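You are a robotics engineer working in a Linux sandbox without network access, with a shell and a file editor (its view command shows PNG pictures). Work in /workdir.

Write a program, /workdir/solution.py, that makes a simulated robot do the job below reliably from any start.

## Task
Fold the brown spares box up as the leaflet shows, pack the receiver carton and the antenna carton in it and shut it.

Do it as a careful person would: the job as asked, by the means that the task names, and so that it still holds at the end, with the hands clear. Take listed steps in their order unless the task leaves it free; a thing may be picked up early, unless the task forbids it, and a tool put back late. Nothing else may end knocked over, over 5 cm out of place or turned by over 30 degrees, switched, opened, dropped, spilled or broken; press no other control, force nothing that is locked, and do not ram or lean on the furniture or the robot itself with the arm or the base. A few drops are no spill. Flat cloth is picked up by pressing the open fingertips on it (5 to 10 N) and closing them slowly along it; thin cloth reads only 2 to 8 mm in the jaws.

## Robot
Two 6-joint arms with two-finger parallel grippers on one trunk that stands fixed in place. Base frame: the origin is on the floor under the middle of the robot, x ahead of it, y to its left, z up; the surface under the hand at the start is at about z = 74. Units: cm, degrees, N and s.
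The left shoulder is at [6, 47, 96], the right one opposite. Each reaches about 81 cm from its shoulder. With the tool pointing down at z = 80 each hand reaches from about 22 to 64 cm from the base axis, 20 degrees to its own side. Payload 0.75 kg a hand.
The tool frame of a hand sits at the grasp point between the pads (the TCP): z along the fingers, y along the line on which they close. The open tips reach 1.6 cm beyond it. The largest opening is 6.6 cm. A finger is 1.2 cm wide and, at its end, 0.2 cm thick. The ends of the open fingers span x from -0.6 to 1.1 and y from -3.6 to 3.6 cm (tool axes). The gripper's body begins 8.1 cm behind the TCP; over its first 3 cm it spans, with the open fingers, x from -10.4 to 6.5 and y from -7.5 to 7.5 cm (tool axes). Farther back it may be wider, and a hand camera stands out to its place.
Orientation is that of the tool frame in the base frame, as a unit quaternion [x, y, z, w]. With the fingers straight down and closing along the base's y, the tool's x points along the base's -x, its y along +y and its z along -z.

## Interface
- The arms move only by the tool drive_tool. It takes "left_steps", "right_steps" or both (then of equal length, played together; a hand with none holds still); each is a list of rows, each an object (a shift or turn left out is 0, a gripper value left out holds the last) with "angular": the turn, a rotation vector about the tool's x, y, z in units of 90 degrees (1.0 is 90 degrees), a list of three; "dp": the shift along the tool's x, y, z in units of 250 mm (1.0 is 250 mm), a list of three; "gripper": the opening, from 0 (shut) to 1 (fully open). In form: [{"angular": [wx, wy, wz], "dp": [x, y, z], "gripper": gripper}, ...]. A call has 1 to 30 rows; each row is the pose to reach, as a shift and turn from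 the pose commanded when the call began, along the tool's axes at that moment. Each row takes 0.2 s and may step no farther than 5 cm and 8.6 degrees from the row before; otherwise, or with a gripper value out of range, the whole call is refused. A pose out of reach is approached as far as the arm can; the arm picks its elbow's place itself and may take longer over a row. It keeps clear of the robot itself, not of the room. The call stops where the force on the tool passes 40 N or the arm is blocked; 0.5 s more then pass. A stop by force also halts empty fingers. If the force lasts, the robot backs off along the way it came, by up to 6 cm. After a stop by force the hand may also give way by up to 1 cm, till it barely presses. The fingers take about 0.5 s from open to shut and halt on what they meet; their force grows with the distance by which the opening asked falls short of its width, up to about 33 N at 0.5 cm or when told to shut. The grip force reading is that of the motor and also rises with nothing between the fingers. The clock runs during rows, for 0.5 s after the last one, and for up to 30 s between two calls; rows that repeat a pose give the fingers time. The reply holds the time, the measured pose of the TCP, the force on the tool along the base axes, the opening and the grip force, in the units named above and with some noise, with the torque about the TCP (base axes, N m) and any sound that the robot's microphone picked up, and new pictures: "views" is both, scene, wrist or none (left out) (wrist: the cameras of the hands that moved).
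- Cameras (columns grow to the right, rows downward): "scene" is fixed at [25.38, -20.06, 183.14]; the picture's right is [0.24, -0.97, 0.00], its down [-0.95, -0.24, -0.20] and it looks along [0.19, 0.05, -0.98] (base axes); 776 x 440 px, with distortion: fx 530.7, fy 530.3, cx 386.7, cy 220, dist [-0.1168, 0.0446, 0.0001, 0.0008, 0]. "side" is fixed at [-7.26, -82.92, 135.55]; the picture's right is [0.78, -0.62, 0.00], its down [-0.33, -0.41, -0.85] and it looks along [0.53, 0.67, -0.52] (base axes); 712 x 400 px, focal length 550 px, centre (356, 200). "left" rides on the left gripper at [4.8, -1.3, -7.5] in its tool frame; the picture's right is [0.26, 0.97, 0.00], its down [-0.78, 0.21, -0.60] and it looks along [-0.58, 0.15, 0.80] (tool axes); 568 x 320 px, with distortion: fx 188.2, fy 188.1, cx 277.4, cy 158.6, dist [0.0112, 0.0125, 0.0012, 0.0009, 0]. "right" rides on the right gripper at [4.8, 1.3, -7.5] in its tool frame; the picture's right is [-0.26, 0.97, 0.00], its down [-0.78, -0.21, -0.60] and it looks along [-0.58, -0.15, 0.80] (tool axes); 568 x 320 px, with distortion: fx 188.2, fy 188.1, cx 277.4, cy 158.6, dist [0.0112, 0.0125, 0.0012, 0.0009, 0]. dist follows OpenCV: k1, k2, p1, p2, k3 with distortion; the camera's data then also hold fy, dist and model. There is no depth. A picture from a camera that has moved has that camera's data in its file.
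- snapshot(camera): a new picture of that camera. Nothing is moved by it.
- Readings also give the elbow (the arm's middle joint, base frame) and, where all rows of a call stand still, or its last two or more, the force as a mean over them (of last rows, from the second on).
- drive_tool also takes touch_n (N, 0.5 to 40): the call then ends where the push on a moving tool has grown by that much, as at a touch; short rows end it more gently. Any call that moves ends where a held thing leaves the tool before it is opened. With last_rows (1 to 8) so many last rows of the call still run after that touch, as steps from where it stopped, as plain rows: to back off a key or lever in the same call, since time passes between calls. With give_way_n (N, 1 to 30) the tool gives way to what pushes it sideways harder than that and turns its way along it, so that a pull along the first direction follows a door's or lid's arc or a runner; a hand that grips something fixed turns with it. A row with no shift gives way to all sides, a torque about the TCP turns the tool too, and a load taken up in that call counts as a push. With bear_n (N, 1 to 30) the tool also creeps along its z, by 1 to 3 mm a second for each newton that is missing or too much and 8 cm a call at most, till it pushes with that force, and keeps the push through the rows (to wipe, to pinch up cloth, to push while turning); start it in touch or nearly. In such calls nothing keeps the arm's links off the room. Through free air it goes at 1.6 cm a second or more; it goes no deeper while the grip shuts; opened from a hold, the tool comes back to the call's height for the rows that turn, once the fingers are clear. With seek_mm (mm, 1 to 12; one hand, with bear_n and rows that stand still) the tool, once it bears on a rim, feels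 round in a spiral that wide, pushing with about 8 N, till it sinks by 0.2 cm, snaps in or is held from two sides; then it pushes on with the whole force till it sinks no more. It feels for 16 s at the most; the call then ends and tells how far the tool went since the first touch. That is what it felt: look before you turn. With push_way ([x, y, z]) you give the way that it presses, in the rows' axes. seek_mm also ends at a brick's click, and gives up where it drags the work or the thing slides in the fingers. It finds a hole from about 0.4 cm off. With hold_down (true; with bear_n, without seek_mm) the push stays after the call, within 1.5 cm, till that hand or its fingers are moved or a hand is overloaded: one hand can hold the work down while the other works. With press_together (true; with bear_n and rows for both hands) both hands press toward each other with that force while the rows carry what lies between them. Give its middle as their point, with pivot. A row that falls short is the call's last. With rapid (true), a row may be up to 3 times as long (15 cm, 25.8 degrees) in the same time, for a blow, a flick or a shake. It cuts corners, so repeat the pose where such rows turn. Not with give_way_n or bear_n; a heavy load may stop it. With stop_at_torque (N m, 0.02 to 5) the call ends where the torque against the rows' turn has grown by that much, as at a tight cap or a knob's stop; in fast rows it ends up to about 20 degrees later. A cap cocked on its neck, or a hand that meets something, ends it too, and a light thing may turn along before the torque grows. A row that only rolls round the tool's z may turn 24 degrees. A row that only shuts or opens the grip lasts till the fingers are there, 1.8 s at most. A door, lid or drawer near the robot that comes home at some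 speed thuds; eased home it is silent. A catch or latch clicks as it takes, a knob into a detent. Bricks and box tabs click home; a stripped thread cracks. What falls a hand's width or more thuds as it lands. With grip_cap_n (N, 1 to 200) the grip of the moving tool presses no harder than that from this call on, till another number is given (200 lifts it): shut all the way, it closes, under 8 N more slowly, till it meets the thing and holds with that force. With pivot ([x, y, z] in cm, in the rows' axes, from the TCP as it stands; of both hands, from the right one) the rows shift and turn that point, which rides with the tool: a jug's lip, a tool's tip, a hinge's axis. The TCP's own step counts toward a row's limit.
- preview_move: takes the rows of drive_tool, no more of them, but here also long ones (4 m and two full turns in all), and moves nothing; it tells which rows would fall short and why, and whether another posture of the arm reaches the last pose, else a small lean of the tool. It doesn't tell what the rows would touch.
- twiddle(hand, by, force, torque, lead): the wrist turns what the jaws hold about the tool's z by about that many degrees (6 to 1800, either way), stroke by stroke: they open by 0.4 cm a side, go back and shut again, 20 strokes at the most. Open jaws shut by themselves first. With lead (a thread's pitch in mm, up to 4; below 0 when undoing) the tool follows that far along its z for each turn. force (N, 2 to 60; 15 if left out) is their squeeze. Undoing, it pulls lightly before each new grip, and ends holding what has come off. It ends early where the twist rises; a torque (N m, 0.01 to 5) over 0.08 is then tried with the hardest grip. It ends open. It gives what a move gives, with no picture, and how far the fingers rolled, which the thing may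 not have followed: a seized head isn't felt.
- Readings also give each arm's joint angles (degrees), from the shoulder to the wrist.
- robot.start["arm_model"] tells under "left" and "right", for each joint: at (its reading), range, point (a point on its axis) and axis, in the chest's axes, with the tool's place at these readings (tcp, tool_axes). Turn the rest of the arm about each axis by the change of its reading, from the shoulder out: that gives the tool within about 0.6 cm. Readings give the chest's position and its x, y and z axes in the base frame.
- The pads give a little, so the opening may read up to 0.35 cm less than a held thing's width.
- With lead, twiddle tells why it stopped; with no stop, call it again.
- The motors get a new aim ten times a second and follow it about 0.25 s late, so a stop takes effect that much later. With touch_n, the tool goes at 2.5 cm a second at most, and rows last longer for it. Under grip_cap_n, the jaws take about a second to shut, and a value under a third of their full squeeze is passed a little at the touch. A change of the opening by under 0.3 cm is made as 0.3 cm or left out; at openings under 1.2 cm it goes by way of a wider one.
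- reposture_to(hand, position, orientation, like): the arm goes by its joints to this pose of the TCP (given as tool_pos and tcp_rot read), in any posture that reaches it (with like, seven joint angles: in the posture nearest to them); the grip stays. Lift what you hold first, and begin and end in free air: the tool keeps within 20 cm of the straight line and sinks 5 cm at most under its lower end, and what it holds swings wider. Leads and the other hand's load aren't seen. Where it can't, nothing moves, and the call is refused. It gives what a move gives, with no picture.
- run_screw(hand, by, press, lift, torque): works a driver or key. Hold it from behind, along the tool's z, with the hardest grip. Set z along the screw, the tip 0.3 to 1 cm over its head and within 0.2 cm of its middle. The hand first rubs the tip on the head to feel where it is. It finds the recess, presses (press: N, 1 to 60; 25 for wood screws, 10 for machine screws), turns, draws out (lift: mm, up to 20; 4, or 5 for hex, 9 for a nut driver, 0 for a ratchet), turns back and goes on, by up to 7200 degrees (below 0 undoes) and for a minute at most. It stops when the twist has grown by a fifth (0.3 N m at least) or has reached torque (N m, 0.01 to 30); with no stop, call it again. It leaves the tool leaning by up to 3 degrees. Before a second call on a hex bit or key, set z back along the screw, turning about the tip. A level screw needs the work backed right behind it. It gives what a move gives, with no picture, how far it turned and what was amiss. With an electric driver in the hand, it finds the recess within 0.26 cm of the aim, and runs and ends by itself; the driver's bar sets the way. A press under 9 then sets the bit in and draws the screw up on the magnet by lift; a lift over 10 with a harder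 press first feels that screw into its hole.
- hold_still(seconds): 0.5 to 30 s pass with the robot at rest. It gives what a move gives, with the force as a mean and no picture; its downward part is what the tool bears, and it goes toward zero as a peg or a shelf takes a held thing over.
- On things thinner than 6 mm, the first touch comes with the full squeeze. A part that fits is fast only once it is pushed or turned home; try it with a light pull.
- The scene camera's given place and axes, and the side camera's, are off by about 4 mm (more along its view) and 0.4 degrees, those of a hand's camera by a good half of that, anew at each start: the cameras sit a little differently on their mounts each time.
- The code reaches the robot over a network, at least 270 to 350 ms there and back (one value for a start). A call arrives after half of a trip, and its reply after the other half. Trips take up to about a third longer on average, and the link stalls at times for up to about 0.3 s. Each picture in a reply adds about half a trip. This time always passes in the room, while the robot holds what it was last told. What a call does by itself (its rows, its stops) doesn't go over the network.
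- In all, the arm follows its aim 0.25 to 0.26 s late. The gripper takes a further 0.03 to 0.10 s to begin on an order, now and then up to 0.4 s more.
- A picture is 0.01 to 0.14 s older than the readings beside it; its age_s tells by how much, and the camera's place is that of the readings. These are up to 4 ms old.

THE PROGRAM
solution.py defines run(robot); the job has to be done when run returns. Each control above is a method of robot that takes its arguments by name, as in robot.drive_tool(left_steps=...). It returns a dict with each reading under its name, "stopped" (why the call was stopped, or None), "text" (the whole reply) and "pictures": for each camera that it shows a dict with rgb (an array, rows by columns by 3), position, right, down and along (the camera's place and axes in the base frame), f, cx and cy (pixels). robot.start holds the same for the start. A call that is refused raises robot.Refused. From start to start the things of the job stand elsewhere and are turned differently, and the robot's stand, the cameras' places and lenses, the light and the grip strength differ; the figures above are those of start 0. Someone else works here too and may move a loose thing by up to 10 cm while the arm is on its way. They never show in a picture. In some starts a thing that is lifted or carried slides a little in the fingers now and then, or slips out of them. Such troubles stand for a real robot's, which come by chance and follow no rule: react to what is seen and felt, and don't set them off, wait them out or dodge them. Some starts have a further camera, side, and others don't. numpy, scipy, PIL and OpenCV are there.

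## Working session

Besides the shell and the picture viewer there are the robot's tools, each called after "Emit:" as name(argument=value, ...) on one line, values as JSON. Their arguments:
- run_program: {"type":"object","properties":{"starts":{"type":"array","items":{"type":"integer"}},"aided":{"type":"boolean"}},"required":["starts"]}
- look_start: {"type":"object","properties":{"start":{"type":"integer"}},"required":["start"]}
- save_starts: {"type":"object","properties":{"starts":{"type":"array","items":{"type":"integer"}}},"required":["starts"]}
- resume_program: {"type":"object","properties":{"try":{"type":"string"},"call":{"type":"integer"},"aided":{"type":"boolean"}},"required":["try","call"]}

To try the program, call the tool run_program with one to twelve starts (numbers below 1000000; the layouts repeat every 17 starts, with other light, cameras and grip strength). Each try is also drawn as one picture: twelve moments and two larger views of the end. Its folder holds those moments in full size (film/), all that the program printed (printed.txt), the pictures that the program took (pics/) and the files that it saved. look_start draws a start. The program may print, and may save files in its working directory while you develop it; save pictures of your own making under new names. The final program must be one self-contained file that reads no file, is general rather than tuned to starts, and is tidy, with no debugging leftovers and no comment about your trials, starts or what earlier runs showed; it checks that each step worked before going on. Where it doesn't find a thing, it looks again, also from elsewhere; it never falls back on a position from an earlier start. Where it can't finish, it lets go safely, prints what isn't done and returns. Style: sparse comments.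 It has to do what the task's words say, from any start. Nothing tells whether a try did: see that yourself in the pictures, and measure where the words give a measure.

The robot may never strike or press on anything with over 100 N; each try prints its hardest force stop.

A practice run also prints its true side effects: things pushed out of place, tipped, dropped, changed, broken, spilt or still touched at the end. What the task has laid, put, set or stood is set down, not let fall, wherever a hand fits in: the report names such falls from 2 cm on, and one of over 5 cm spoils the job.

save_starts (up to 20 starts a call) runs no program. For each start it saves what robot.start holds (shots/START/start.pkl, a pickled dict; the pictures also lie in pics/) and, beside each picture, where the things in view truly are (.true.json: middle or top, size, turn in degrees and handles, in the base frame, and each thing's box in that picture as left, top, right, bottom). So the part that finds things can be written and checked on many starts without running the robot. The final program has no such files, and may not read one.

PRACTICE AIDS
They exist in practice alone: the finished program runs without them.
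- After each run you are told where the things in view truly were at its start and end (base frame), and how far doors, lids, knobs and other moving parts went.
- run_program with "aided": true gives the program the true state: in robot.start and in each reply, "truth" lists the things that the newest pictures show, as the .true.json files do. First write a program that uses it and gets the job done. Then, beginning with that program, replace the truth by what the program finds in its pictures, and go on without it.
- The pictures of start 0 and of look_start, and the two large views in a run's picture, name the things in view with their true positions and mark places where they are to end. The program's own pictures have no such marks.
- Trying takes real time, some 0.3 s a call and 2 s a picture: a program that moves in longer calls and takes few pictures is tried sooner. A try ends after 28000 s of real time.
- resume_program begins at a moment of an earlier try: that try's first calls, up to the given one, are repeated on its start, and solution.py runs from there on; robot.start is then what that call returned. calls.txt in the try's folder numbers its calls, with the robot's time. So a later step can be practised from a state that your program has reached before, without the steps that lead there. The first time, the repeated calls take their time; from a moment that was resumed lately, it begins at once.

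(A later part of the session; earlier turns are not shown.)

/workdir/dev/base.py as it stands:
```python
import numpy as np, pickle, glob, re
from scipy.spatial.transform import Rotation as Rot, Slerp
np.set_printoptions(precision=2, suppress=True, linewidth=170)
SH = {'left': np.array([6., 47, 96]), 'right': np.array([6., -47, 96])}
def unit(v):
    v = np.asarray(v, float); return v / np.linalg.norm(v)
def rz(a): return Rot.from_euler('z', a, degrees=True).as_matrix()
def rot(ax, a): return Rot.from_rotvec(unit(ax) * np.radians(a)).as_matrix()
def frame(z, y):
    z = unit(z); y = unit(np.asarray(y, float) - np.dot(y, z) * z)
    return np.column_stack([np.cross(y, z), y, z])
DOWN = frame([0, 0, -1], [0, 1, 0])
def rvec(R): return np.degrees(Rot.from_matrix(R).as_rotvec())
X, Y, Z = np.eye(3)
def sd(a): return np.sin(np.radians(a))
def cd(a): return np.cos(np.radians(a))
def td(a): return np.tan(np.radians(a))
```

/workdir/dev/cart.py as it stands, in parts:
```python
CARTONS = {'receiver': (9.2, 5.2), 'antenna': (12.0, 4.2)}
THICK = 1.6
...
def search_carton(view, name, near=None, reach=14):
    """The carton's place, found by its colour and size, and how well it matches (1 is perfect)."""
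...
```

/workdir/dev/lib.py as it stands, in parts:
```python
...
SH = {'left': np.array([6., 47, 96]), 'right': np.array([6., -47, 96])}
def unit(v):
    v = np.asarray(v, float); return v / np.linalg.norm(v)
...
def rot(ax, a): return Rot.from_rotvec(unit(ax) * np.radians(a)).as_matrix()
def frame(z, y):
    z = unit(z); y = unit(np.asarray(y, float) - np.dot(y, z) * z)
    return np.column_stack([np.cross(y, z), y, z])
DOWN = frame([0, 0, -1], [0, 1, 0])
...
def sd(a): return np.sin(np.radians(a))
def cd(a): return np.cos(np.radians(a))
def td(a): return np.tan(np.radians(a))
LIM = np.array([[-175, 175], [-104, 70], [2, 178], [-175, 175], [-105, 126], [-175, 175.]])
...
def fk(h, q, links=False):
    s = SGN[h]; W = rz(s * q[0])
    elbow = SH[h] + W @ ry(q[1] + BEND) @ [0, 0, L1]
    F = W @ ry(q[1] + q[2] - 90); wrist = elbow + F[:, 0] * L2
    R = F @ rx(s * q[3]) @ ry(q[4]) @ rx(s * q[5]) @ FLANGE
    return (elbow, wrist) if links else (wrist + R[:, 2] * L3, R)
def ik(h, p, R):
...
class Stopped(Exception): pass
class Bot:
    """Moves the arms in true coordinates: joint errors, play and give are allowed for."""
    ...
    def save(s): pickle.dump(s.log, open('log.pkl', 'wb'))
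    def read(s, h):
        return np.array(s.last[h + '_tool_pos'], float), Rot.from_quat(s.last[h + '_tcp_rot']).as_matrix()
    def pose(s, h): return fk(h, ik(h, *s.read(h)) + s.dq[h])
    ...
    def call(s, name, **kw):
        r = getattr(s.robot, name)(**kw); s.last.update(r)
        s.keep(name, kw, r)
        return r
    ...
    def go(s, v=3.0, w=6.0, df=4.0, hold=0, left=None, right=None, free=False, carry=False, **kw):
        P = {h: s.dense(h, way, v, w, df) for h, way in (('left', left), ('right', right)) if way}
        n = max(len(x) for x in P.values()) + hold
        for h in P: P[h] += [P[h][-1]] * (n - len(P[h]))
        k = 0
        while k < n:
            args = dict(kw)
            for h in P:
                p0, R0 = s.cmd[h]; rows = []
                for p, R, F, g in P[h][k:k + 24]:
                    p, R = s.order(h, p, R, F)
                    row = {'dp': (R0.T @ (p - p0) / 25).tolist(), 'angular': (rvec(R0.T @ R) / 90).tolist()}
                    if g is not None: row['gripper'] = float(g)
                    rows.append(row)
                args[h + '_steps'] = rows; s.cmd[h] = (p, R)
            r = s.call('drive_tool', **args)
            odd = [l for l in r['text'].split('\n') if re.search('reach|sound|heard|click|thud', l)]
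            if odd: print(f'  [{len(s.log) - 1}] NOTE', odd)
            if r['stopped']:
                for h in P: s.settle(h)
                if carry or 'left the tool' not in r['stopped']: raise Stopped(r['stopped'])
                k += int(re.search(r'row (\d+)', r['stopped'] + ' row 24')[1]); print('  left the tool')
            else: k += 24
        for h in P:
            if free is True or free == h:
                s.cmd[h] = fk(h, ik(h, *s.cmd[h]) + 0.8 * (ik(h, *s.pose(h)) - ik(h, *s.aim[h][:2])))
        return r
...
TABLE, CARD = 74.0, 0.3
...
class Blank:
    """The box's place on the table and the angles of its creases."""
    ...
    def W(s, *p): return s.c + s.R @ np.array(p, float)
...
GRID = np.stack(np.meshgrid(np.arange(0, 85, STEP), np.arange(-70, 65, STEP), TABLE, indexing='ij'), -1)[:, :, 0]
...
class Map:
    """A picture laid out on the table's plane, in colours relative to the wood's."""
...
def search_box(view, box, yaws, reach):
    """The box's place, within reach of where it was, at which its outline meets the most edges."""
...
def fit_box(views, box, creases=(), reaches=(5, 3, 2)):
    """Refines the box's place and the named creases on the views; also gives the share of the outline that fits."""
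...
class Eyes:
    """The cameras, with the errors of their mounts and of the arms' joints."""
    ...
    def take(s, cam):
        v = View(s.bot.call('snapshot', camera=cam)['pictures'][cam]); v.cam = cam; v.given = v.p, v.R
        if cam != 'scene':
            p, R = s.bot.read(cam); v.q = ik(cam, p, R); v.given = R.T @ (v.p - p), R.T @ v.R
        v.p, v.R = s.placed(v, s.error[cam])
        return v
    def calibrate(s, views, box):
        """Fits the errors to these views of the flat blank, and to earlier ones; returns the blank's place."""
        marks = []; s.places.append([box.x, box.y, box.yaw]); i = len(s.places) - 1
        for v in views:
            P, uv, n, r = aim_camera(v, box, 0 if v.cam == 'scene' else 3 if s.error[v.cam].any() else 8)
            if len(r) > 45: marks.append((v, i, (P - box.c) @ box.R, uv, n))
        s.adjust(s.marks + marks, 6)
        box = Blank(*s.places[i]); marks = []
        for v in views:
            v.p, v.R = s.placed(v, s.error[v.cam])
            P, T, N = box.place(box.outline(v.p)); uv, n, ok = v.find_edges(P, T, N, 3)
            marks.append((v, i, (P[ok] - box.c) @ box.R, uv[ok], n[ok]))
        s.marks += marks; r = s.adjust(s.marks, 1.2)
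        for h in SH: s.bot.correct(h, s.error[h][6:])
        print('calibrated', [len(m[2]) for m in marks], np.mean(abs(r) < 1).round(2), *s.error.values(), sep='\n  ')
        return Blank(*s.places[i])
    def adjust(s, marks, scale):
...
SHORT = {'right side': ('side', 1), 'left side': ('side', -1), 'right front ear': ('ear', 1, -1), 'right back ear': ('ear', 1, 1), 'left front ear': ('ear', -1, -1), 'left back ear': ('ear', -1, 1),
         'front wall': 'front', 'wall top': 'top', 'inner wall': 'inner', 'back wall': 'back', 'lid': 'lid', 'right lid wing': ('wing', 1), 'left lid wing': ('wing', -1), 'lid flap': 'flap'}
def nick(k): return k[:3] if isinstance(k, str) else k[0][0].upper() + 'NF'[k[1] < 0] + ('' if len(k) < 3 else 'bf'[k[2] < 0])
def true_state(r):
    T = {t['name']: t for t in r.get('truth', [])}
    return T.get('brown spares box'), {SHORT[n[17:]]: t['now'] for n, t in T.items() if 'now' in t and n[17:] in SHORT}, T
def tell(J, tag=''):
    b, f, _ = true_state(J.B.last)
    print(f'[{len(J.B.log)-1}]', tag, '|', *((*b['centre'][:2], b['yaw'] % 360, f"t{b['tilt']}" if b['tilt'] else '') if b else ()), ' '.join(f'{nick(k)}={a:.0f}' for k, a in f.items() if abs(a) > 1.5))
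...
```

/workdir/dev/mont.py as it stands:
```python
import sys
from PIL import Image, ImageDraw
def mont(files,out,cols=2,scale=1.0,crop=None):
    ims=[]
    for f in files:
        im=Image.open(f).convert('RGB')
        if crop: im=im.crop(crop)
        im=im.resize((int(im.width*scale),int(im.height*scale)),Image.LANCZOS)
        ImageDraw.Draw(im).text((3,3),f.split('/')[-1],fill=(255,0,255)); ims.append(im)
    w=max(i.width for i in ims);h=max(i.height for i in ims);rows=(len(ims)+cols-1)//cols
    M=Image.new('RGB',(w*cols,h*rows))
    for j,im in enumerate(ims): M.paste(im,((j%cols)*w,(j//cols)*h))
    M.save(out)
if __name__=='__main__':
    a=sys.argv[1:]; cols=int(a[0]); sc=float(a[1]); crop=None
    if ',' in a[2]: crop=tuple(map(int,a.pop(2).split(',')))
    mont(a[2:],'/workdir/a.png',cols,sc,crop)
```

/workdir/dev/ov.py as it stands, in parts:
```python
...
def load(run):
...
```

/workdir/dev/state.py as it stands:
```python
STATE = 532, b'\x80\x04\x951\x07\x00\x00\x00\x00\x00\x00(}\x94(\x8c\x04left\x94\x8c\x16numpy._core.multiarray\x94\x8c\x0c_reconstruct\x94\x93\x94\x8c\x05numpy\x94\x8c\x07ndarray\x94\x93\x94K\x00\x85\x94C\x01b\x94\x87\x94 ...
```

```bash
cd /workdir
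cat > mk.sh <<'EOF'
#!/bin/sh
cd /workdir/dev; cat base.py kin.py bot.py vis.py eyes.py cart.py hand.py aid.py > lib.py; cat lib.py "$@" > ../solution.py
EOF
cat > rs.sh <<'EOF'
#!/bin/sh
# rs.sh RUN CALL : solution resuming at the step stashed at that call
cd /workdir; python3 - "$1" "$2" <<'PY'
import sys,glob,pickle
L=pickle.load(open(sorted(glob.glob('/workdir/runs/%s*/log.pkl'%sys.argv[1]))[0],'rb')); i=int(sys.argv[2]); last={}
for e in L[:i+1]: last.update({k:v for k,v in e[2].items() if k.startswith(('left_','right_'))})
open('/workdir/dev/state.py','w').write(f"STATE = {i}, {L[i][2]['state']!r}, {last!r}\n")
PY
./mk.sh state.py job.py; python3 -c "import solution"
EOF
python3 - <<'EOF'
import re
p='/workdir/dev/aid.py'; t=open(p).read()
t=t[:t.index('def tell')]+'''STATE = None
def dbg(*a):
    with open('dbg.txt', 'a') as f: print(*a, file=f)
def tell(J, tag=''):
    b, f, _ = true_state(J.B.last); e = ''
    if b:
        d = J.box.R.T @ (np.array(b['centre']) - J.box.c); e = f"({b['centre'][0]},{b['centre'][1]},{b['yaw'] % 360:.0f}) d({d[0]:.1f},{d[1]:.1f},{(b['yaw'] - J.box.yaw + 180) % 360 - 180:.0f})" + (f" t{b['tilt']}" if b['tilt'] else '')
    dbg(f'[{len(J.B.log)-1}]', tag, '|', e, ' '.join(f'{nick(k)}={f[k]:.0f}' for k in SHORT.values() if abs(f.get(k, 0)) > 1.5))
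def peek(J, cam, tag=''):
    J.B.call('snapshot', camera=cam); J.B.log[-1][2]['box'] = vars(J.box).copy(); tell(J, tag)
def stash(J, i):
    J.B.log[-1][2]['state'] = pickle.dumps((J.B.cmd, J.B.aim, J.B.dq, J.B.side, J.eyes.error, vars(J.box), J.edge, {k: vars(c) for k, c in J.cartons.items()}, i))
def unstash(J):
    if not STATE: return 0
    i, state, last = STATE; J.B.log *= i + 1; J.B.last.update(last)
    J.B.cmd, J.B.aim, J.B.dq, J.B.side, J.eyes.error, b, J.edge, cs, i = pickle.loads(state); J.box = Blank(**b); J.cartons = {k: Blank(**c) for k, c in cs.items()}
    return i
'''
open(p,'w').write(t)
p='/workdir/dev/bot.py'; t=open(p).read()
t=t.replace("print(f'  [{len(s.log) - 1}] NOTE', odd)","dbg(f'  [{len(s.log) - 1}] NOTE', [l[:150] for l in odd])").replace("; print('  left the tool')","; dbg('  left the tool')")
open(p,'w').write(t)
p='/workdir/dev/eyes.py'; t=open(p).read()
t=t.replace("print('calibrated', [len(m[2]) for m in marks], np.mean(abs(r) < 1).round(2), *s.error.values(), sep='\\n  ')","dbg('calibrated', [len(m[2]) for m in marks], np.mean(abs(r) < 1).round(2), s.error['left'][6:], s.error['right'][6:])")
open(p,'w').write(t)
EOF
cat > dev/hand.py <<'EOF'
OPEN = 6.6
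AHEAD, BEHIND, TO_FRONT, TO_LID = (0, -1), (0, 1), (1, 0), (-1, 0)
def lean(ax, ay, jaw=AHEAD): return frame([-td(ax), -td(ay), -1], [jaw[0], jaw[1], 0])
def reachable(h, p, R, spare=1.0):
    q = ik(h, p, R)
    return np.linalg.norm(p - 20 * R[:, 2] - SH[h]) < 58.5 - spare and np.all((q > LIM[:, 0] + 4) & (q < LIM[:, 1] - 4))
class Hand:
    """One hand, with places given for a fingertip (k: -1 or 1, 0 between them) in the frame of the box or another thing."""
    def __init__(s, job, h, thing=None): s.job, s.B, s.h, s.thing = job, job.B, h, thing
    def on(s, thing): return Hand(s.job, s.h, thing)
    @property
    def w(s): return s.B.last[s.h + '_grip_width']
    @property
    def squeeze(s): return s.B.last[s.h + '_grasp_force']
    def tip(s, k=0):
        p, R = s.B.pose(s.h); box = s.thing or s.job.box
        return box.R.T @ (p + R @ [0.4, k * s.w / 2, 1.6] - box.c)
    def at(s, P, R, k=0, w=None, grip=None, F=(0, 0, 0), **o):
        box = s.thing or s.job.box; R = box.R @ R
        if grip is not None: o['g'] = grip / OPEN
        if w is None: w = s.w if grip is None else grip
        return box.W(*P) - R @ [0.4, k * w / 2, 1.6], R, {**o, 'F': box.R @ np.array(F, float)}
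    def reaches(s, P, R, spare=1.0): return reachable(s.h, *s.at(P, R)[:2], spare)
    def go(s, *way, **kw): return s.B.go(**{s.h: list(way)}, **kw)
    def travel(s, p, R, o={}, z=88):
        p0, R0, _ = s.B.aim[s.h]; up = lambda p: np.append(p[:2], max(p[2], z))
        qa, qb = ik(s.h, up(p0), R0), ik(s.h, up(p), R)
        n = int(max(np.linalg.norm(up(p) - up(p0)) / 6, np.abs(qb - qa).max() / 10)) + 1
        way = [(up(p0), R0)] + [fk(s.h, qa + (qb - qa) * i / n) for i in range(1, n + 1)]
        way = [(up(a), b) for a, b in way]
        way[-1] += (o,)
        s.go(*way, (p, R), hold=2, free=True)
    def land(s, P, R, k=0, force=2):
        s.go(s.at(np.add(P, 1.0 * Z), R, k), v=1, hold=2, free=True)
        s.go(s.at(np.add(P, 0.6 * Z), R, k), v=.2, hold=2, free=True)
        s.go(s.at(np.add(P, -0.3 * Z), R, k), v=.4, hold=1)
        s.B.aim[s.h] = s.B.pose(s.h) + (-3 * Z,)
        s.go(s.at(s.tip(k), R, k, F=-force * Z), hold=1)
    def hold(s, P, R, w=1.5, force=15):
        s.travel(*s.at(np.add(P, 8 * Z), R, grip=w)); s.land(P, R, force=force)
    def lift(s, dz=2):
        p, R = s.B.pose(s.h); s.go((p, R), (p + dz * Z, s.B.aim[s.h][1]), v=1)
    def park(s):
        home = np.array([28, 42 if s.h == 'left' else -46, 102.])
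        if np.linalg.norm(s.B.aim[s.h][0] - home) < 1: return
        if s.B.aim[s.h][2].any(): s.lift()
        s.travel(home, DOWN)
EOF
cat > dev/job.py <<'EOF'
WORK_X, SIDES_Y, FRONT_Y, LID_Y = 38.5, -8, -1, 8
SEATS = {'receiver': 3.1, 'antenna': -2.8}
def table_edge(M):
    bare = np.mean((M.warm & (M.lum > -0.4))[:, 80:-80], 1)
    return GRID[np.argmax(bare > 0.35), 0, 0]
def spring_back(angle): return 0.64 * angle - 8.8
def front_point(a, b, c, d=4.4):
    """A point on the outer face of the inner wall, d from its crease, with the three front creases at a, b and c."""
    P = np.array([0, -8.7, CARD / 2])
    for r, t in ((5.68, a), (0.72, a + b), (d, a + b + c), (CARD / 2, a + b + c - 90)): P += r * np.array([0, -cd(t), sd(t)])
    return P
def lid_point(a, b=0, d=16.34, c=0, r=0):
    """A point on the outer face of the lid (d along it) or its flap (r), with the back, lid and flap creases at a, b and c."""
    P = np.array([0, 8.65, CARD / 2])
    for length, t in ((5.71, a), (d, a + b), (r, a + b + c), (CARD / 2, a + b + c - 90)): P += length * np.array([0, cd(t), sd(t)])
    return P
class Job:
    def __init__(s, robot):
        s.B = Bot(robot); s.eyes = Eyes(s.B); s.L, s.R = Hand(s, 'left'), Hand(s, 'right')
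        s.box = Blank(40, -12, 180); s.edge = None; s.cartons = {}
    @property
    def inner_x(s): return max(34, s.edge + 10)
    def park(s): s.L.park(); s.R.park()
    def find_blank(s):
        s.park(); v = s.eyes.take('scene')
        s.box, score = search_box(v, s.box, np.arange(0, 360, 3), 45)
        s.box, share = fit_box([v], s.box); s.edge = table_edge(Map(v))
        tell(s, f'found {score:.2f} {share:.2f} edge {s.edge}') #D
    def look(s, tag=''):
        s.park(); view = s.eyes.take('scene')
        b, score = search_box(view, s.box, s.box.yaw + np.arange(-12, 13, 3), 12)
        s.box, share = fit_box([view], b)
        s.B.log[-1][2]['box'] = vars(s.box).copy(); tell(s, f'look {tag} {score:.2f} {share:.2f}') #D
        if share < 0.15: raise Stopped('the box is not in sight')
    def calibrate(s, every):
        s.look(); before = s.box; views = []
        poses = [(jaw, x, y, *tilt) for jaw, x, y in ((TO_FRONT, 0, 10), (AHEAD, 4, 12), (TO_LID, 0, 4)) for tilt in ((-22, 0, 10), (22, -22, 15), (0, 25, 12))]
        for H in (s.R, s.L):
            for jaw, x, y, ax, ay, z in poses[::every]:
                for shift in range(0, 33, 2):
                    p, R, o = H.at((x, y - 12 * (H is s.L), z), lean(ax, ay - 15 * (H is s.L), jaw), grip=OPEN)
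                    p[:2] += shift * unit(SH[H.h][:2] + [20, 0] - p[:2]); p[0] = max(p[0], 31)
                    if reachable(H.h, p, R):
                        H.travel(p, R, o, z=90); views.append(s.eyes.take(H.h)); break
            H.park()
        s.look()
        if np.linalg.norm(s.box.c - before.c) > 0.5: raise Stopped('the box was moved')
        s.box = s.eyes.calibrate([s.eyes.take('scene')] + views, s.box)
        tell(s, 'calibrated') #D
    def find_carton(s, name):
        s.park(); c, score = search_carton(s.eyes.take('scene'), name)
        dbg(f'[{len(s.B.log) - 1}] scene {name} {c.x:.1f} {c.y:.1f} {c.yaw} {score:.2f}') #D
        if score < 0.55: raise Stopped(f'the {name} carton is not in sight')
        s.cartons[name] = c
    def fetch(s, name):
        """Takes a carton by its long sides with the left hand; returns that hand in the carton's frame."""
        R = lean(0, 0); width = CARTONS[name][1]
        if name not in s.cartons: s.find_carton(name)
        for _ in range(5):
            c = s.cartons[name]; c.yaw = (c.yaw - 90) % 180 + 90; H = s.L.on(c)
            if not H.reaches((0, 0, 0), R):
                s.draw_near(c); s.find_carton(name); continue
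            H.travel(*H.at((0, 0, 9), R, grip=OPEN))
            seen, score = search_carton(s.eyes.take(H.h), name, c)
            t = true_state(s.B.last)[2].get(name + ' carton'); dbg(f'[{len(s.B.log) - 1}] hover {name} {seen.x:.1f} {seen.y:.1f} {seen.yaw} {score:.2f}', t and (t['centre'], t['yaw'] % 180)) #D
            if score < 0.45:
                s.find_carton(name); continue
            s.cartons[name] = seen; seen.yaw = (seen.yaw - c.yaw + 90) % 180 - 90 + c.yaw
            if np.linalg.norm(seen.c - c.c) < 2 and abs(seen.yaw - c.yaw) < 20: break
        else: raise Stopped(f'the {name} carton does not stay put')
        H = s.L.on(seen)
        H.go(H.at((0, 0, 2.5), R), v=2, hold=2, free=True)
        H.go(H.at((0, 0, 0.45), R), v=0.7, hold=2)
        H.go(H.at((0, 0, 0.45), R, grip=0), hold=5, grip_cap_n=15)
        peek(s, H.h, f'gripped {H.w} {H.squeeze} {H.tip()}') #D
        if abs(H.w - width) > 0.6: raise Stopped(f'the {name} carton is not in the jaws')
        H.go(H.at((0, 0, 2.6), R), v=1, hold=1, carry=True, free=True)
        return H
    def draw_near(s, c):
        """Slides a carton that is too far to be gripped toward the robot."""
        here = Blank(c.x, c.y, 180); H = s.L.on(here); way = here.R.T @ unit((SH[H.h] - c.c)[:2].tolist() + [0])
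        R = lean(*(40 * way[:2]))
        H.hold((0, 0, THICK), R, 0, 5); P = H.tip()
        H.go(H.at(P + 9 * X, R, F=-5 * Z), v=1, hold=2, free=True); H.lift()
    def set_down(s, H, name, floor):
        R = lean(0, 0); P = np.array([0, 0, floor + 0.45])
        H.go(H.at(P + 0.8 * Z, R), v=1, hold=2, free=True, carry=True)
        H.go(H.at(P - 0.15 * Z, R), v=0.4, hold=1, carry=True)
        peek(s, H.h, f'down {H.w} {H.squeeze} {H.tip()}') #D
        H.go(H.at(P, R, grip=CARTONS[name][1] + 0.7), hold=3)
        H.go(H.at(P + 2 * Z, R), v=0.7, grip_cap_n=200); H.go(H.at(P + 9 * Z, R), v=2, hold=1, free=True)
        s.cartons[name] = H.thing
    def put_aside(s, name, y):
        c = s.fetch(name).thing; R = lean(0, 0); x = max(30, s.edge + 9); H = s.L.on(Blank(x, y, 180))
        H.go(s.L.on(Blank(x, c.y, c.yaw)).at((0, 0, 2.6), R), H.at((0, 0, 2.6), R), v=2.5, carry=True)
        s.set_down(H, name, 0)
    def slide(s, x, y):
        H = s.R; R = lean(0, 10)
        for _ in range(3):
            if np.hypot(s.box.x - x, s.box.y - y) < 1.2: break
            H.hold((0, 3, CARD), R, 1.5, 8)
            P = H.tip(); s.box.x, s.box.y = x, y
            for _ in range(2): H.go(H.at(P, R, F=-8 * Z), v=1.2, hold=2, free=True)
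            s.look('slid')
    def place_box(s, x, y):
        s.slide(x, y)
        if abs(s.box.yaw % 360 - 180) > 5: s.square(x, y); s.slide(x, y)
    def square(s, x, y):
        walled = s.box.fold.get('front', 0) > 45
        grips = [(s.L, (0, -2 if walled else -11.5, CARD), lean(0, -25)), (s.R, (0, 24 if walled else 19, CARD), lean(0, 10))]
        for H, P, R in grips: H.hold(P, R, 1.5, 7)
        b = s.box; steps = [Blank(b.x, b.y, a) for a in np.linspace(b.yaw % 360, 180, 8)] + [Blank(x, y, 180)]
        s.B.go(**{H.h: [H.on(b).at(H.tip(), R, F=-7 * Z, n=2) for b in steps] for H, P, R in grips}, hold=2)
        s.box = Blank(x, y, 180, b.fold); s.look('square')
    def pinch(s, H, edge, out, jaws, span, top=42):
        """Starts a crease: grips the panel between its edge and the card beyond the crease, and rolls it up."""
        out = np.array([*out, 0.]); axis = np.cross(out, Z); w = min(span + 0.9, OPEN)
        start = np.array([*edge, CARD]) - (w - 0.3) * out; N = -19 * Z - 4 * out
        ori = lambda a: rot(axis, a - np.degrees(0.33 / w)) @ lean(0, 0, jaw)
        for jaw in jaws:
            if all(H.reaches(start + 3 * out, ori(a), 0) for a in (0, top)): break
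        k = np.sign(np.dot(out[:2], jaw))
        H.travel(*H.at(start + 7 * Z, ori(0), -k, grip=w))
        peek(s, H.h, f'hover {jaw}') #D
        H.land(start, ori(0), -k, 19); P = H.tip(-k)
        H.go(H.at(P, ori(0), -k, w - 0.35, grip=w - 1.05, F=N), hold=4, grip_cap_n=11)
        log = [P - start, H.w, H.squeeze] #D
        for a in np.arange(6, top + 1, 6):
            P[2] = H.tip(-k)[2]
            H.go(H.at(P, ori(a), -k, H.w, grip=w - 1.4 if a == 30 else None, F=N), w=3, hold=1, grip_cap_n=11 if a < 24 else 8)
            log.append((H.w, H.squeeze)) #D
            if H.squeeze < 1.5: break
        peek(s, H.h, f'rolled {H.tip(-k) - start} {log}') #D
        P = H.tip(-k)
        H.go(H.at(P, ori(a), -k, F=-3 * Z, n=3), H.at(P + 0.6 * Z, ori(a), -k, grip=OPEN, n=2), hold=1)
        H.go(H.at(P + 3 * Z - out, ori(a - 10), -k), H.at(P + 7 * Z, ori(0), -k), v=1.5, grip_cap_n=200)
        if a < 36: raise Stopped('the card slipped out of the pinch')
    def side(s, u):
        s.place_box(s.inner_x if u < 0 else WORK_X, SIDES_Y)
        s.pinch(s.R, (13.85 * u, 4), (u, 0), [TO_FRONT, TO_LID], 5.7); s.box.fold['side', u] = 17; s.look('pinched')
        H = s.R; k = -u; R = lean(0, 15, TO_LID); y = 3
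        s.L.hold((0, -6, CARD), lean(0, -35, TO_FRONT), force=18)
        def way(a):
            r = 5.7 if a < 90 else 4.4; drop = 1.3 * (a < 90)
            return (u * (8.15 + r * cd(a) + .15 * sd(a)), y, 0.15 + r * sd(a) - .15 * cd(a) - drop)
        H.travel(*H.at((u * 14.6, y, 7), R, k, grip=OPEN))
        H.go(H.at((u * 14.6, y, 0.6), R, k), v=1.5, hold=2, free=True)
        H.go(H.at(way(17), R, k, F=-5 * u * X), v=.5, hold=2)
        H.go(*[H.at(way(a), R, k, F=-5 * u * X) for a in (30, 45, 60)], v=.6, hold=1)
        H.go(H.at(way(80), R, k), H.at(way(90), R, k), H.at(way(105), R, k), v=1, hold=1, free=True)
        peek(s, H.h, f'mid {H.tip(k) - way(105)}') #D
        H.go(H.at(way(120), R, k), v=1, hold=1, free=True)
        for _ in range(2): H.go(H.at(way(133), R, k), hold=2, free=True)
        s.B.call('hold_still', seconds=3)
        peek(s, H.h, f'over {H.tip(k) - way(133)}') #D
        H.go(*[H.at(way(a), R, k) for a in (120, 105, 90)], H.at((u * 10.7, y, 4.8), R, k), H.at((u * 10.7, y, 8), R, k), v=1.5)
        s.box.fold['side', u] = 76; s.look('rest')
    def start_inner(s):
        s.place_box(WORK_X - 0.5, FRONT_Y)
        s.pinch(s.L, (0, -20.6), (0, -1), [AHEAD], 5.7); s.box.fold['inner'] = 18; s.look('pinched')
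    def ear(s, H, u, v, start, top):
        side = s.box.fold['side', u]; R = lean(-u * max(0, (top - 150) + (side - 85)), 40 * v, (v, 0))
        def way(a, off=0.45, t=0.9):
            r = np.interp(a, [90, 148], [5.2, 4.6])
            e = r * cd(a) + off * sd(a); n = r * sd(a) - off * cd(a)
            return np.array([u * (8.15 + t * cd(side) - n * sd(side)), v * (8.35 + e), max(1.1, 0.15 + t * sd(side) + n * cd(side))])
        P = way(start, 2.4)
        H.travel(*H.at(P + 7 * Z, R, grip=0)); H.go(H.at(P, R), v=1.5, hold=1, free=True)
        H.go(*[H.at(way(a), R) for a in range(start, top - 10, 15)], v=1, hold=1, free=True)
        H.go(H.at(way(top), R), hold=3, free=True)
        peek(s, H.h, f'ear {H.tip() - way(top)}') #D
        H.go(*[H.at(way(a), R) for a in (145, 130, 115, 100, 85, 70)], H.at(way(70) + 6 * Z, R), v=1.5)
        s.box.fold['ear', u, v] = spring_back(top) - 5
    def ears(s, v):
        if v > 0: H = s.R; s.L.hold((0, -4, CARD), lean(0, -35))
        else: H = s.L; s.R.hold((0, 11.5, CARD), lean(0, 25))
        for u in (1, -1): s.ear(H, u, v, 0, 146)
        s.look('ears')
    def front(s):
        H = s.L; k = -1; way = front_point; R = lean(0, -50)
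        s.R.hold((0, 3, CARD), lean(0, 25, TO_LID), 0, 12)
        H.travel(*H.at((0, -22, 7), R, k, grip=0)); H.go(H.at((0, -22, 0.7), R, k), v=1.5, hold=2, free=True)
        H.go(H.at((0, -19.3, 0.7), R, k), *[H.at(way(*a), R, k) for a in ((15, 3, 20), (30, 4, 22), (45, 5, 23), (65, 6, 24), (82, 6, 24))], v=.8, hold=1, free=True)
        peek(s, H.h, 'up') #D
        H.go(*[H.at(way(*a), R, k) for a in ((65, 3, 18), (45, 0, 14), (30, 0, 14))], v=1.5, hold=1, free=True)
        s.R.lift(8)
        peek(s, H.h, 'rest') #D
        s.brace(); s.roll()
        s.box.fold.update({k: 90 for k in s.box.fold}, front=90, top=81, inner=99); s.box.fold.update({('ear', u, 1): 75 for u in (1, -1)})
        s.look('tray')
    def brace(s):
        H = s.R; R = lean(0, 60, TO_FRONT); P = np.array([0, 4.2, 6.0])
        H.travel(*H.at(P + 5 * Z, R, grip=OPEN)); H.go(H.at(P + 1.5 * Z, R), v=1, hold=2, free=True)
        for z, w, f in ((5.6, 6.6, 3), (5.2, 6.6, 6), (4.9, 5.8, 7), (4.6, 5.0, 8), (4.3, 4.2, 10), (4.3, 3.6, 14)):
            H.go(H.at((0, 4.2, z), R, grip=w, F=-f * Z, n=3), hold=2)
        peek(s, H.h, f'braced {H.tip()} {H.w} {H.squeeze}') #D
    def roll(s):
        H = s.L; k = -1; way = front_point; R = lean(0, -42)
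        H.go(H.at(way(42, 0, 14, 2.8), R, k, grip=0), H.at(way(55, 3, 18, 2.8), R, k, grip=0), H.at(way(62, 4, 20, 2.8), R, k, grip=6, n=8), *[H.at(way(*a, 2.8), R, k, grip=6) for a in ((75, 6, 24), (89, 9, 28))], v=.8, hold=1, free=True)
        peek(s, H.h, 'up') #D
        for a, b, c, d, tilt in ((90, 25, 36, 2.8, 42), (90, 50, 40, 2.8, 40), (89, 72, 42, 2.8, 25), (89, 85, 45, 3.4, 10), (89, 88, 48, 4.4, 3), (89, 88, 55, 5, 0)):
            P = way(a, b, c, d); w = ((P[1] + 8.7) * sd(a) + (P[2] - 0.15) * cd(a) + 0.3) / sd(a + tilt); R = lean(0, -tilt)
            H.go(H.at(P, R, k, grip=min(w, 6) if a + b + c > 175 else 6, n=6), hold=1)
            if b in (50, 85): peek(s, H.h, f'{a} {H.tip(k) - P} {H.w} {H.squeeze}') #D
        for w in (3.6, 2.9, 2.2, 1.5, 0.9, 0):
            H.go(H.at((0, -8.85 + max(w, 1) / 2, 1.3), R, grip=w, n=2), hold=2)
            dbg(f'  shut {H.w} {H.tip()} {H.squeeze}') #D
        peek(s, H.h, 'shut') #D
        H.go(H.at(H.tip(), R, grip=2.4), hold=3); H.go(H.at(H.tip(), R, grip=5), hold=3)
        peek(s, H.h, 'open') #D
        H.lift(8)
    def steady(s): s.L.hold((0, -8.3, 6.0), lean(0, -45), 0, 10)
    def square_ears(s):
        s.steady()
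        for u in (1, -1): s.ear(s.R, u, 1, 60, 162)
        s.look('ears')
    def start_flap(s):
        s.place_box(s.inner_x, LID_Y)
        s.pinch(s.R, (0, 35.6), (0, 1), [AHEAD], 4.9); s.box.fold['flap'] = 20; s.look('pinched')
    def back(s):
        H = s.R; R = lean(0, 50); k = 1; way = lid_point; s.steady()
        H.travel(*H.at((0, 37, 7), R, k, grip=0)); H.go(H.at((0, 37, 0.7), R, k), v=1.5, hold=2, free=True)
        H.go(H.at((0, 34, 0.7), R, k), *[H.at(way(a, 3, c=22, r=3), R, k) for a in (8, 16, 24, 32)], v=1.2, hold=1, free=True)
        H.go(*[H.at(way(a, 3, c=22, r=3), R, k) for a in range(40, 97, 8)], v=2, hold=1, free=True)
        peek(s, 'scene', 'up'); peek(s, 'left', 'up') #D
        H.go(*[H.at(way(a, 3, c=22, r=3), R, k) for a in range(88, 23, -8)], v=2.5, hold=1, free=True)
        P = H.tip(k); H.go(H.at(P + 5 * Y, R, k), H.at(P + 5 * Y + 12 * Z, R, k))
        peek(s, 'scene', 'rest') #D
        R = lean(0, 0); inside = lambda a: way(a, 0, 8) + 0.3 * Z
        H.go(H.at(inside(45) + 14 * Z, R), H.at(inside(45) + 4 * Z, R), *[H.at(inside(a), R) for a in (45, 30, 15, 6)], v=2, hold=1, free=True)
        H.land(inside(0), R, force=6); H.lift(12); s.look('flat')
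    def over(s, key, hinge, out, jaw, top, tilt, span=4.9):
        H = s.R; out = np.array([*out, 0.]); k = np.sign(np.dot(out[:2], jaw)); R = lean(0, tilt, jaw); hinge = np.array([*hinge, 0.15])
        def way(a):
            r = span if a < 90 else span - 1.1
            return hinge + (r * cd(a) + .15 * sd(a)) * out + (r * sd(a) - .15 * cd(a) - 1.1 * (a < 90) + 0.3 * (a < 20)) * Z
        P = hinge + (span + 0.8) * out
        H.travel(*H.at(P + 7 * Z, R, k, grip=OPEN))
        H.go(H.at(P + 0.45 * Z, R, k), v=1.5, hold=2, free=True)
        H.go(H.at(way(17), R, k, F=-5 * out), v=.5, hold=2)
        H.go(*[H.at(way(a), R, k, F=-5 * out) for a in (30, 45, 60)], v=.6, hold=1)
        H.go(*[H.at(way(a), R, k) for a in np.arange(80, top - 4, 12)], v=1, hold=1, free=True)
        for _ in range(2): H.go(H.at(way(top), R, k), hold=2, free=True)
        peek(s, H.h, f'over {H.tip(k) - way(top)}') #D
        H.go(*[H.at(way(a), R, k) for a in np.arange(top - 15, spring_back(top) - 16, -15)], v=1.5)
        H.go(H.at(H.tip(k) + 0.7 * out, R, k), H.at(H.tip(k) + 0.7 * out + 5 * Z, R, k), v=1.5); s.box.fold[key] = spring_back(top) - 3
        peek(s, H.h, 'rest') #D
    def hold_lid(s): s.L.hold((0, 16.5, CARD), lean(0, -31, TO_FRONT), force=18)
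    def wing(s, u):
        s.place_box(s.inner_x if u < 0 else WORK_X, LID_Y)
        s.pinch(s.R, (12.6 * u, 24), (u, 0), [TO_FRONT, TO_LID][::-u], 4.9); s.box.fold['wing', u] = 20; s.look('pinched')
        s.hold_lid(); s.over(('wing', u), (7.7 * u, 24), (u, 0), TO_LID, 161, 15); s.look('wing')
    def flap(s):
        s.hold_lid(); s.over('flap', (0, 30.7), (0, 1), AHEAD, 105, 0); s.look('flap')
    def pack(s, name):
        s.fetch(name); R = lean(0, 0); H = s.L
        H.go(H.at((0, -15, 2.6), R), v=2.5, carry=True, hold=1)
        peek(s, H.h, f'carried {H.w}') #D
        H.go(H.at((0, -15, 7.6), R), H.at((0, SEATS[name], 7.6), R), v=2, carry=True, hold=1, free=True)
        s.set_down(H.on(Blank(*s.box.W(0, SEATS[name], 0)[:2], s.box.yaw)), name, CARD)
        peek(s, H.h, 'packed'); t = true_state(s.B.last)[2].get(name + ' carton'); dbg('  carton', t and (s.box.R.T @ (t['centre'] - s.box.c), t['yaw'] - s.box.yaw, t['tilt'])) #D
    def rear(s):
        H = s.R; k = 1; way = lid_point; ori = lambda t: lean(0, np.interp(t, (70, 125), (50, 25))); R = ori(0)
        s.look('packed'); s.steady()
        H.travel(*H.at((0, 36, 7), R, k, grip=0)); H.go(H.at((0, 35, 1.5), R, k), v=1.5, hold=2, free=True)
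        H.go(*[H.at(way(a, 2, c=62, r=2), R, k) for a in (0, 8, 16, 24, 32)], v=1.2, hold=1, free=True)
        H.go(*[H.at(way(min(t, 90), max(t - 90, 5), c=62, r=2), ori(t), k) for t in range(40, 129, 8)], v=2, hold=2, free=True)
        peek(s, 'scene', 'up') #D
        H.go(*[H.at(way(a, b, c=56, r=2), ori(a + b), k) for a, b in ((85, 33), (78, 29), (70, 25), (62, 22), (54, 19), (46, 16), (38, 14), (30, 12))], v=2.5, hold=1, free=True)
        peek(s, 'scene', 'rest') #D
        R = lean(0, 55); H.go(H.at(way(25, 10, 16), R, k), H.at(way(28, 12, 12), R, k), v=2, hold=1, free=True)
        H.go(*[H.at(way(a, 18, 12), R, k) for a in range(40, 91, 10)], v=2, hold=1, free=True)
        H.go(H.at(way(90, 28, 10), lean(0, 45), k), H.at(way(90, 32, 5.2), lean(0, 35), k), v=1.5, hold=1, free=True)
        peek(s, 'scene', 'bent'); peek(s, 'left', 'bent') #D
    def cup(s, phi, d=5.2):
        P = lid_point(89, 91 - phi, d)
        return s.R.at(P, lean(0, 35), 1, grip=min((8.95 - P[1]) / cd(35), OPEN))
    def tuck(s):
        L, R = s.L, s.R
        R.go(s.cup(50), s.cup(40), s.cup(28), v=.4, hold=2, free=True)
        peek(s, 'left', 'cup') #D
        L.lift(1); L.go(L.at((0, -13.5, 7.8), lean(0, -45)), v=1.5)
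        R.go(s.cup(23), v=.3, hold=2, free=True)
        T = lean(0, -26); L.go(L.at((0, -13, 7.8), T), hold=2, free=True)
        peek(s, 'left', 'horn'); peek(s, 'scene', 'horn') #D
        L.go(L.at((0, -9.5, 7.2), T), v=.6, hold=1)
        L.go(L.at((0, -7.4, 6.6), T, F=2 * Y), v=.5, hold=2)
        peek(s, 'scene', f'horn {L.tip()}') #D
        R.go(s.cup(16), v=.2, hold=2)
        peek(s, 'scene', 'in') #D
        s.B.go(left=[L.at((0, -8.2, 6.6), T, n=5)], right=[s.cup(11)], v=.2, hold=2)
        L.go(L.at((0, -10, 7), T), L.at((0, -10, 14), lean(0, -15)), v=1.5)
        peek(s, 'scene', 'in'); peek(s, 'left', 'in') #D
        L.go(L.at((0, -6, 11), lean(0, -15)), hold=1, free=True); L.go(L.at((0, -6.3, 6.1), lean(0, -15), F=-3 * Z), v=.3, hold=3)
        peek(s, 'scene', f'shut {L.tip()}') #D
        R.go(R.at(R.tip() + [0, 3, 4], lean(0, 35), grip=OPEN)); R.park(); L.lift(5); L.park()
        s.box.fold.update(back=90, lid=90, flap=90); s.look('shut')
    def steps(s):
        return [('find the blank', s.find_blank), ('learn the arms\' errors', s.calibrate, 2),
                ('put the receiver carton aside', s.put_aside, 'receiver', 50), ('put the antenna carton aside', s.put_aside, 'antenna', 40),
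                ('lay the blank square', lambda: (s.look(), s.place_box(s.inner_x, SIDES_Y))), ('learn the arms\' errors', s.calibrate, 1),
                ('fold the far side up', s.side, -1), ('fold the near side up', s.side, 1), ('start the inner wall', s.start_inner),
                ('fold the back ears in', s.ears, 1), ('fold the front ears in', s.ears, -1), ('roll the front wall over', s.front),
                ('square the back ears', s.square_ears), ('start the flap', s.start_flap), ('fold the back wall up', s.back),
                ('fold the far wing in', s.wing, -1), ('fold the near wing in', s.wing, 1), ('fold the flap in', s.flap),
                ('pack the receiver carton', s.pack, 'receiver'), ('pack the antenna carton', s.pack, 'antenna'),
                ('raise the lid', s.rear), ('shut the lid', s.tuck)]
def run(robot):
    job = Job(robot); steps = job.steps()
    first = unstash(job) #D
    try:
        for i, (what, step, *args) in enumerate(steps):
            if i < first: continue #D
            stash(job, i); dbg(f'== [{len(job.B.log) - 1}] {what}') #D
            step(*args)
    except Stopped as why: print('Not done:', what, '-', str(why)[:200])
    finally:
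        job.B.save() #D
EOF
./mk.sh job.py; python3 -c "import solution"
```

```text
(no output)
```

Emit:
run_program(starts=[0,13], aided=true)

```text
start 0: the program ran to its end; ended at 144 s after 60 calls; force stops 0; side effects: none; picture: runs/045_start0/film.png
truly, at the start (base frame, cm): brown spares box middle [45.5, -20.2, 74.1], turned -155.0 degrees; receiver carton middle [38.3, 13.6, 74.8], turned 153.0 degrees; brown spares box inside top [45.6, -20.3, 74.3], turned -155.0 degrees; antenna carton middle [53.7, 14.5, 74.8], turned 139.0 degrees; brown spares box right side middle [35.5, -24.8, 74.1], turned to -0.0 degrees (shut 90.0, open 0.0); brown spares box right front ear middle [30.7, -14.6, 74.1], turned to -0.0 degrees (shut 90.0, open 0.0); brown spares box right back ear middle [40.3, -35.0, 74.1], turned to 0.0 degrees (shut 90.0, open 0.0); brown spares box front wall middle [40.6, -9.7, 74.1], turned to -0.0 degrees (shut 90.0, open 0.0); brown spares box wall top middle [39.2, -6.8, 74.1], turned to -0.0 degrees (shut 90.0, open 0.0); brown spares box back wall middle [50.4, -30.6, 74.1], turned to -0.0 degrees (shut 90.0, open 0.0); brown spares box inner wall middle [37.9, -4.0, 74.1], turned to -0.0 degrees (shut 90.0, open 0.0); brown spares box left side middle [55.5, -15.5, 74.1], turned to -0.0 degrees (shut 90.0, open 0.0); brown spares box left front ear middle [50.7, -5.3, 74.1], turned to -0.0 degrees (shut 90.0, open 0.0); brown spares box left back ear middle [60.2, -25.7, 74.1], turned to 0.0 degrees (shut 90.0, open 0.0); brown spares box right lid wing middle [46.2, -45.1, 74.1], turned to 0.0 degrees (shut 90.0, open 0.0); brown spares box lid middle [55.0, -40.6, 74.1], turned to 0.0 degrees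 (shut 90.0, open 0.0)
truly, at the end (base frame, cm): brown spares box middle [45.5, -20.2, 74.1], turned -155.0 degrees; receiver carton middle [35.7, 50.4, 74.8], turned -179.0 degrees; brown spares box inside top [45.6, -20.3, 74.3], turned -155.0 degrees; antenna carton middle [45.5, 14.7, 74.8], turned 139.0 degrees; brown spares box right back ear middle [40.3, -35.0, 74.1], turned to 0.0 degrees (shut 90.0, open 0.0); brown spares box right lid wing middle [46.2, -45.1, 74.1], turned to 0.0 degrees (shut 90.0, open 0.0); brown spares box right side middle [35.5, -24.8, 74.1], turned to -0.0 degrees (shut 90.0, open 0.0); brown spares box back wall middle [50.4, -30.6, 74.1], turned to -0.0 degrees (shut 90.0, open 0.0); brown spares box lid middle [55.0, -40.6, 74.1], turned to 0.0 degrees (shut 90.0, open 0.0); brown spares box right front ear middle [30.7, -14.6, 74.1], turned to -0.0 degrees (shut 90.0, open 0.0); brown spares box lid flap middle [59.5, -50.1, 74.1], turned to 0.0 degrees (shut 90.0, open 0.0); grey cell spacer middle [59.0, 33.5, 75.0], turned -90.0 degrees; cell holder middle [61.0, 52.0, 79.4], turned -90.0 degrees
truly, parts that move: brown spares box right side turns from 90 (shut) to 0 (open) degrees: -0 at the start, -0 to -0 on the way, -0 at the end; brown spares box right front ear turns from 90 (shut) to 0 (open) degrees: -0 at the start, -0 to -0 on the way, -0 at the end; brown spares box right back ear turns from 90 (shut) to 0 (open) degrees: 0 at the start, 0 to 0 on the way, 0 at the end; brown spares box front wall turns from 90 (shut) to 0 (open) degrees: -0 at the start, -0 to -0 on the way, -0 at the end; brown spares box wall top turns from 90 (shut) to 0 (open) degrees: -0 at the start, -0 to -0 on the way, -0 at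 the end; brown spares box back wall turns from 90 (shut) to 0 (open) degrees: -0 at the start, -0 to -0 on the way, -0 at the end; brown spares box inner wall turns from 90 (shut) to 0 (open) degrees: -0 at the start, -0 to -0 on the way, -0 at the end; brown spares box left side turns from 90 (shut) to 0 (open) degrees: -0 at the start, -0 to -0 on the way, -0 at the end
Not done: put the antenna carton aside - the antenna carton is not in sight

start 13: the program ran to its end; ended at 199 s after 75 calls; force stops 0; side effects: none; picture: runs/045_start13/film.png
truly, at the start (base frame, cm): brown spares box middle [42.0, -10.6, 74.1], turned 151.0 degrees; receiver carton middle [38.2, 15.1, 74.8], turned 54.0 degrees; brown spares box inside top [41.9, -10.8, 74.3], turned 151.0 degrees; antenna carton middle [61.6, 17.6, 74.8], turned -127.0 degrees; brown spares box right back ear middle [26.9, -15.2, 74.1], turned to 0.0 degrees (shut 90.0, open 0.0); brown spares box back wall middle [36.5, -20.7, 74.1], turned to -0.0 degrees (shut 90.0, open 0.0); brown spares box right side middle [32.3, -5.3, 74.1], turned to -0.0 degrees (shut 90.0, open 0.0); brown spares box right lid wing middle [22.3, -25.9, 74.1], turned to -0.0 degrees (shut 90.0, open 0.0); brown spares box lid middle [31.2, -30.4, 74.1], turned to 0.0 degrees (shut 90.0, open 0.0); brown spares box left back ear middle [46.3, -25.8, 74.1], turned to 0.0 degrees (shut 90.0, open 0.0); brown spares box left side middle [51.7, -15.9, 74.1], turned to -0.0 degrees (shut 90.0, open 0.0); brown spares box right front ear middle [37.7, 4.5, 74.1], turned to -0.0 degrees (shut 90.0, open 0.0); brown spares box front wall middle [47.5, -0.5, 74.1], turned to -0.0 degrees (shut 90.0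, open 0.0); brown spares box left lid wing middle [39.8, -35.4, 74.1], turned to 0.0 degrees (shut 90.0, open 0.0); lithium cell middle [58.5, 73.5, 77.9], turned 90.0 degrees; lithium cell middle [58.5, 68.7, 77.9], turned 90.0 degrees
truly, at the end (base frame, cm): brown spares box middle [42.0, -10.6, 74.1], turned 151.0 degrees; receiver carton middle [36.0, 50.1, 74.8], turned 0.0 degrees; brown spares box inside top [41.9, -10.8, 74.3], turned 151.0 degrees; antenna carton middle [53.5, 17.4, 74.8], turned -127.0 degrees; brown spares box lid flap middle [26.2, -39.6, 74.1], turned to 0.0 degrees (shut 90.0, open 0.0); brown spares box lid middle [31.2, -30.4, 74.1], turned to 0.0 degrees (shut 90.0, open 0.0); brown spares box left lid wing middle [39.8, -35.4, 74.1], turned to 0.0 degrees (shut 90.0, open 0.0); brown spares box right lid wing middle [22.3, -25.9, 74.1], turned to -0.0 degrees (shut 90.0, open 0.0); brown spares box back wall middle [36.5, -20.7, 74.1], turned to -0.0 degrees (shut 90.0, open 0.0); brown spares box left back ear middle [46.3, -25.8, 74.1], turned to 0.0 degrees (shut 90.0, open 0.0); brown spares box right back ear middle [26.9, -15.2, 74.1], turned to 0.0 degrees (shut 90.0, open 0.0); grey cell spacer middle [59.0, 33.5, 75.0], turned -90.0 degrees; cell holder middle [61.0, 52.0, 79.4], turned -90.0 degrees
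truly, parts that move: brown spares box right back ear turns from 90 (shut) to 0 (open) degrees: 0 at the start, 0 to 0 on the way, 0 at the end; brown spares box back wall turns from 90 (shut) to 0 (open) degrees: -0 at the start, -0 to -0 on the way, -0 at the end; brown spares box right side turns from 90 (shut) to 0 (open) degrees: -0 at the start, -0 to -0 on the way, -0 at the end; brown spares box right lid wing turns from 90 (shut) to 0 (open) degrees: -0 at the start, -0 to -0 on the way, -0 at the end; brown spares box lid turns from 90 (shut) to 0 (open) degrees: 0 at the start, 0 to 0 on the way, 0 at the end; brown spares box left back ear turns from 90 (shut) to 0 (open) degrees: 0 at the start, 0 to 0 on the way, 0 at the end; brown spares box left side turns from 90 (shut) to 0 (open) degrees: -0 at the start, -0 to -0 on the way, -0 at the end; brown spares box right front ear turns from 90 (shut) to 0 (open) degrees: -0 at the start, -0 to -0 on the way, -0 at the end
Not done: put the antenna carton aside - the antenna carton does not stay put
```

```bash
cd /workdir; cat runs/045_start0/dbg.txt runs/045_start13/dbg.txt | cut -c1-200; ls runs/045_start0/pics | tail -8; ls runs/045_start13/pics | tail -8
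```

```text
== [0] find the blank
[3] found 0.76 0.89 edge 28.5 | (45.5,-20.2,205) d(-0.2,-0.2,-0) 
== [3] learn the arms' errors
[4] look  0.84 0.88 | (45.5,-20.2,205) d(-0.1,-0.2,-0) 
[32] look  0.84 0.88 | (45.5,-20.2,205) d(-0.1,-0.2,-0) 
calibrated [258, 108, 103, 81, 107, 90, 52, 12, 109, 191, 152] 0.9 [ 2.02  0.18  0.06 -2.77 -4.76  2.53] [-0.72  0.13 -0.16 -0.77 -0.04 -3.33]
[33] calibrated | (45.5,-20.2,205) d(0.2,-0.8,1) 
== [33] put the receiver carton aside
[35] scene receiver 39.2 13.0 153 0.85
[37] hover receiver 39.8 13.0 153 0.80 ([38.3, 13.6, 74.8], 153.0)
[41] gripped 5.05 15.6 [ 0.1  -0.15  0.27] | (45.5,-20.2,205) d(0.2,-0.8,1) 
[46] down 5.05 16.1 [-0.03  0.24  0.36] | (45.5,-20.2,205) d(0.2,-0.8,1) 
== [49] put the antenna carton aside
[51] scene antenna 54.8 13.8 138 0.71
[60] scene antenna 49.5 12.2 105 0.37
== [0] find the blank
[3] found 0.52 0.59 edge 28.75 | (42.0,-10.6,151) d(1.6,0.2,-0) 
== [3] learn the arms' errors
[4] look  0.61 0.60 | (42.0,-10.6,151) d(1.6,0.2,-0) 
[31] look  0.61 0.59 | (42.0,-10.6,151) d(1.6,0.2,-0) 
calibrated [184, 98, 97, 60, 27, 53, 17, 65, 94, 83, 102] 0.89 [ 2.68 -0.29  0.33 -5.24 -3.04 -0.89] [-1.09 -0.03 -0.09  1.9   0.25 -0.28]
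[32] calibrated | (42.0,-10.6,151) d(0.4,-0.1,-0) 
== [32] put the receiver carton aside
[34] scene receiver 38.8 15.2 54 0.86
[36] hover receiver 39.0 15.5 54 0.76 ([38.2, 15.1, 74.8], 54.0)
[40] gripped 5.06 14.6 [-0.17 -0.14  0.44] | (42.0,-10.6,151) d(0.4,-0.1,-0) 
[45] down 5.06 14.9 [0.06 0.16 0.4 ] | (42.0,-10.6,151) d(0.4,-0.1,-0) 
== [48] put the antenna carton aside
[50] scene antenna 62.2 17.5 51 0.74
[59] scene antenna 54.2 17.5 54 0.79
[61] hover antenna 54.5 17.8 51 0.31 ([53.5, 17.4, 74.8], 53.0)
[63] scene antenna 54.2 17.5 51 0.78
[65] hover antenna 55.5 19.0 54 0.45 ([53.5, 17.4, 74.8], 53.0)
[67] scene antenna 54.2 17.5 54 0.78
[69] hover antenna 55.5 19.0 51 0.44 ([53.5, 17.4, 74.8], 53.0)
[71] scene antenna 54.2 17.5 51 0.78
[73] hover antenna 55.5 19.0 54 0.43 ([53.5, 17.4, 74.8], 53.0)
[75] scene antenna 54.2 17.5 54 0.78
054_left.json
054_left.png
060_left.json
060_left.png
066_scene.json
066_scene.png
078_scene.json
078_scene.png
086_left.json
086_left.png
089_scene.json
089_scene.png
091_left.json
091_left.png
094_scene.json
094_scene.png
```

```bash
cd /workdir; python3 dev/mont.py 2 1 runs/045_start0/pics/078_scene.png runs/045_start13/pics/094_scene.png runs/045_start13/pics/091_left.png runs/045_start0/pics/054_left.png
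```

```text
(no output)
```

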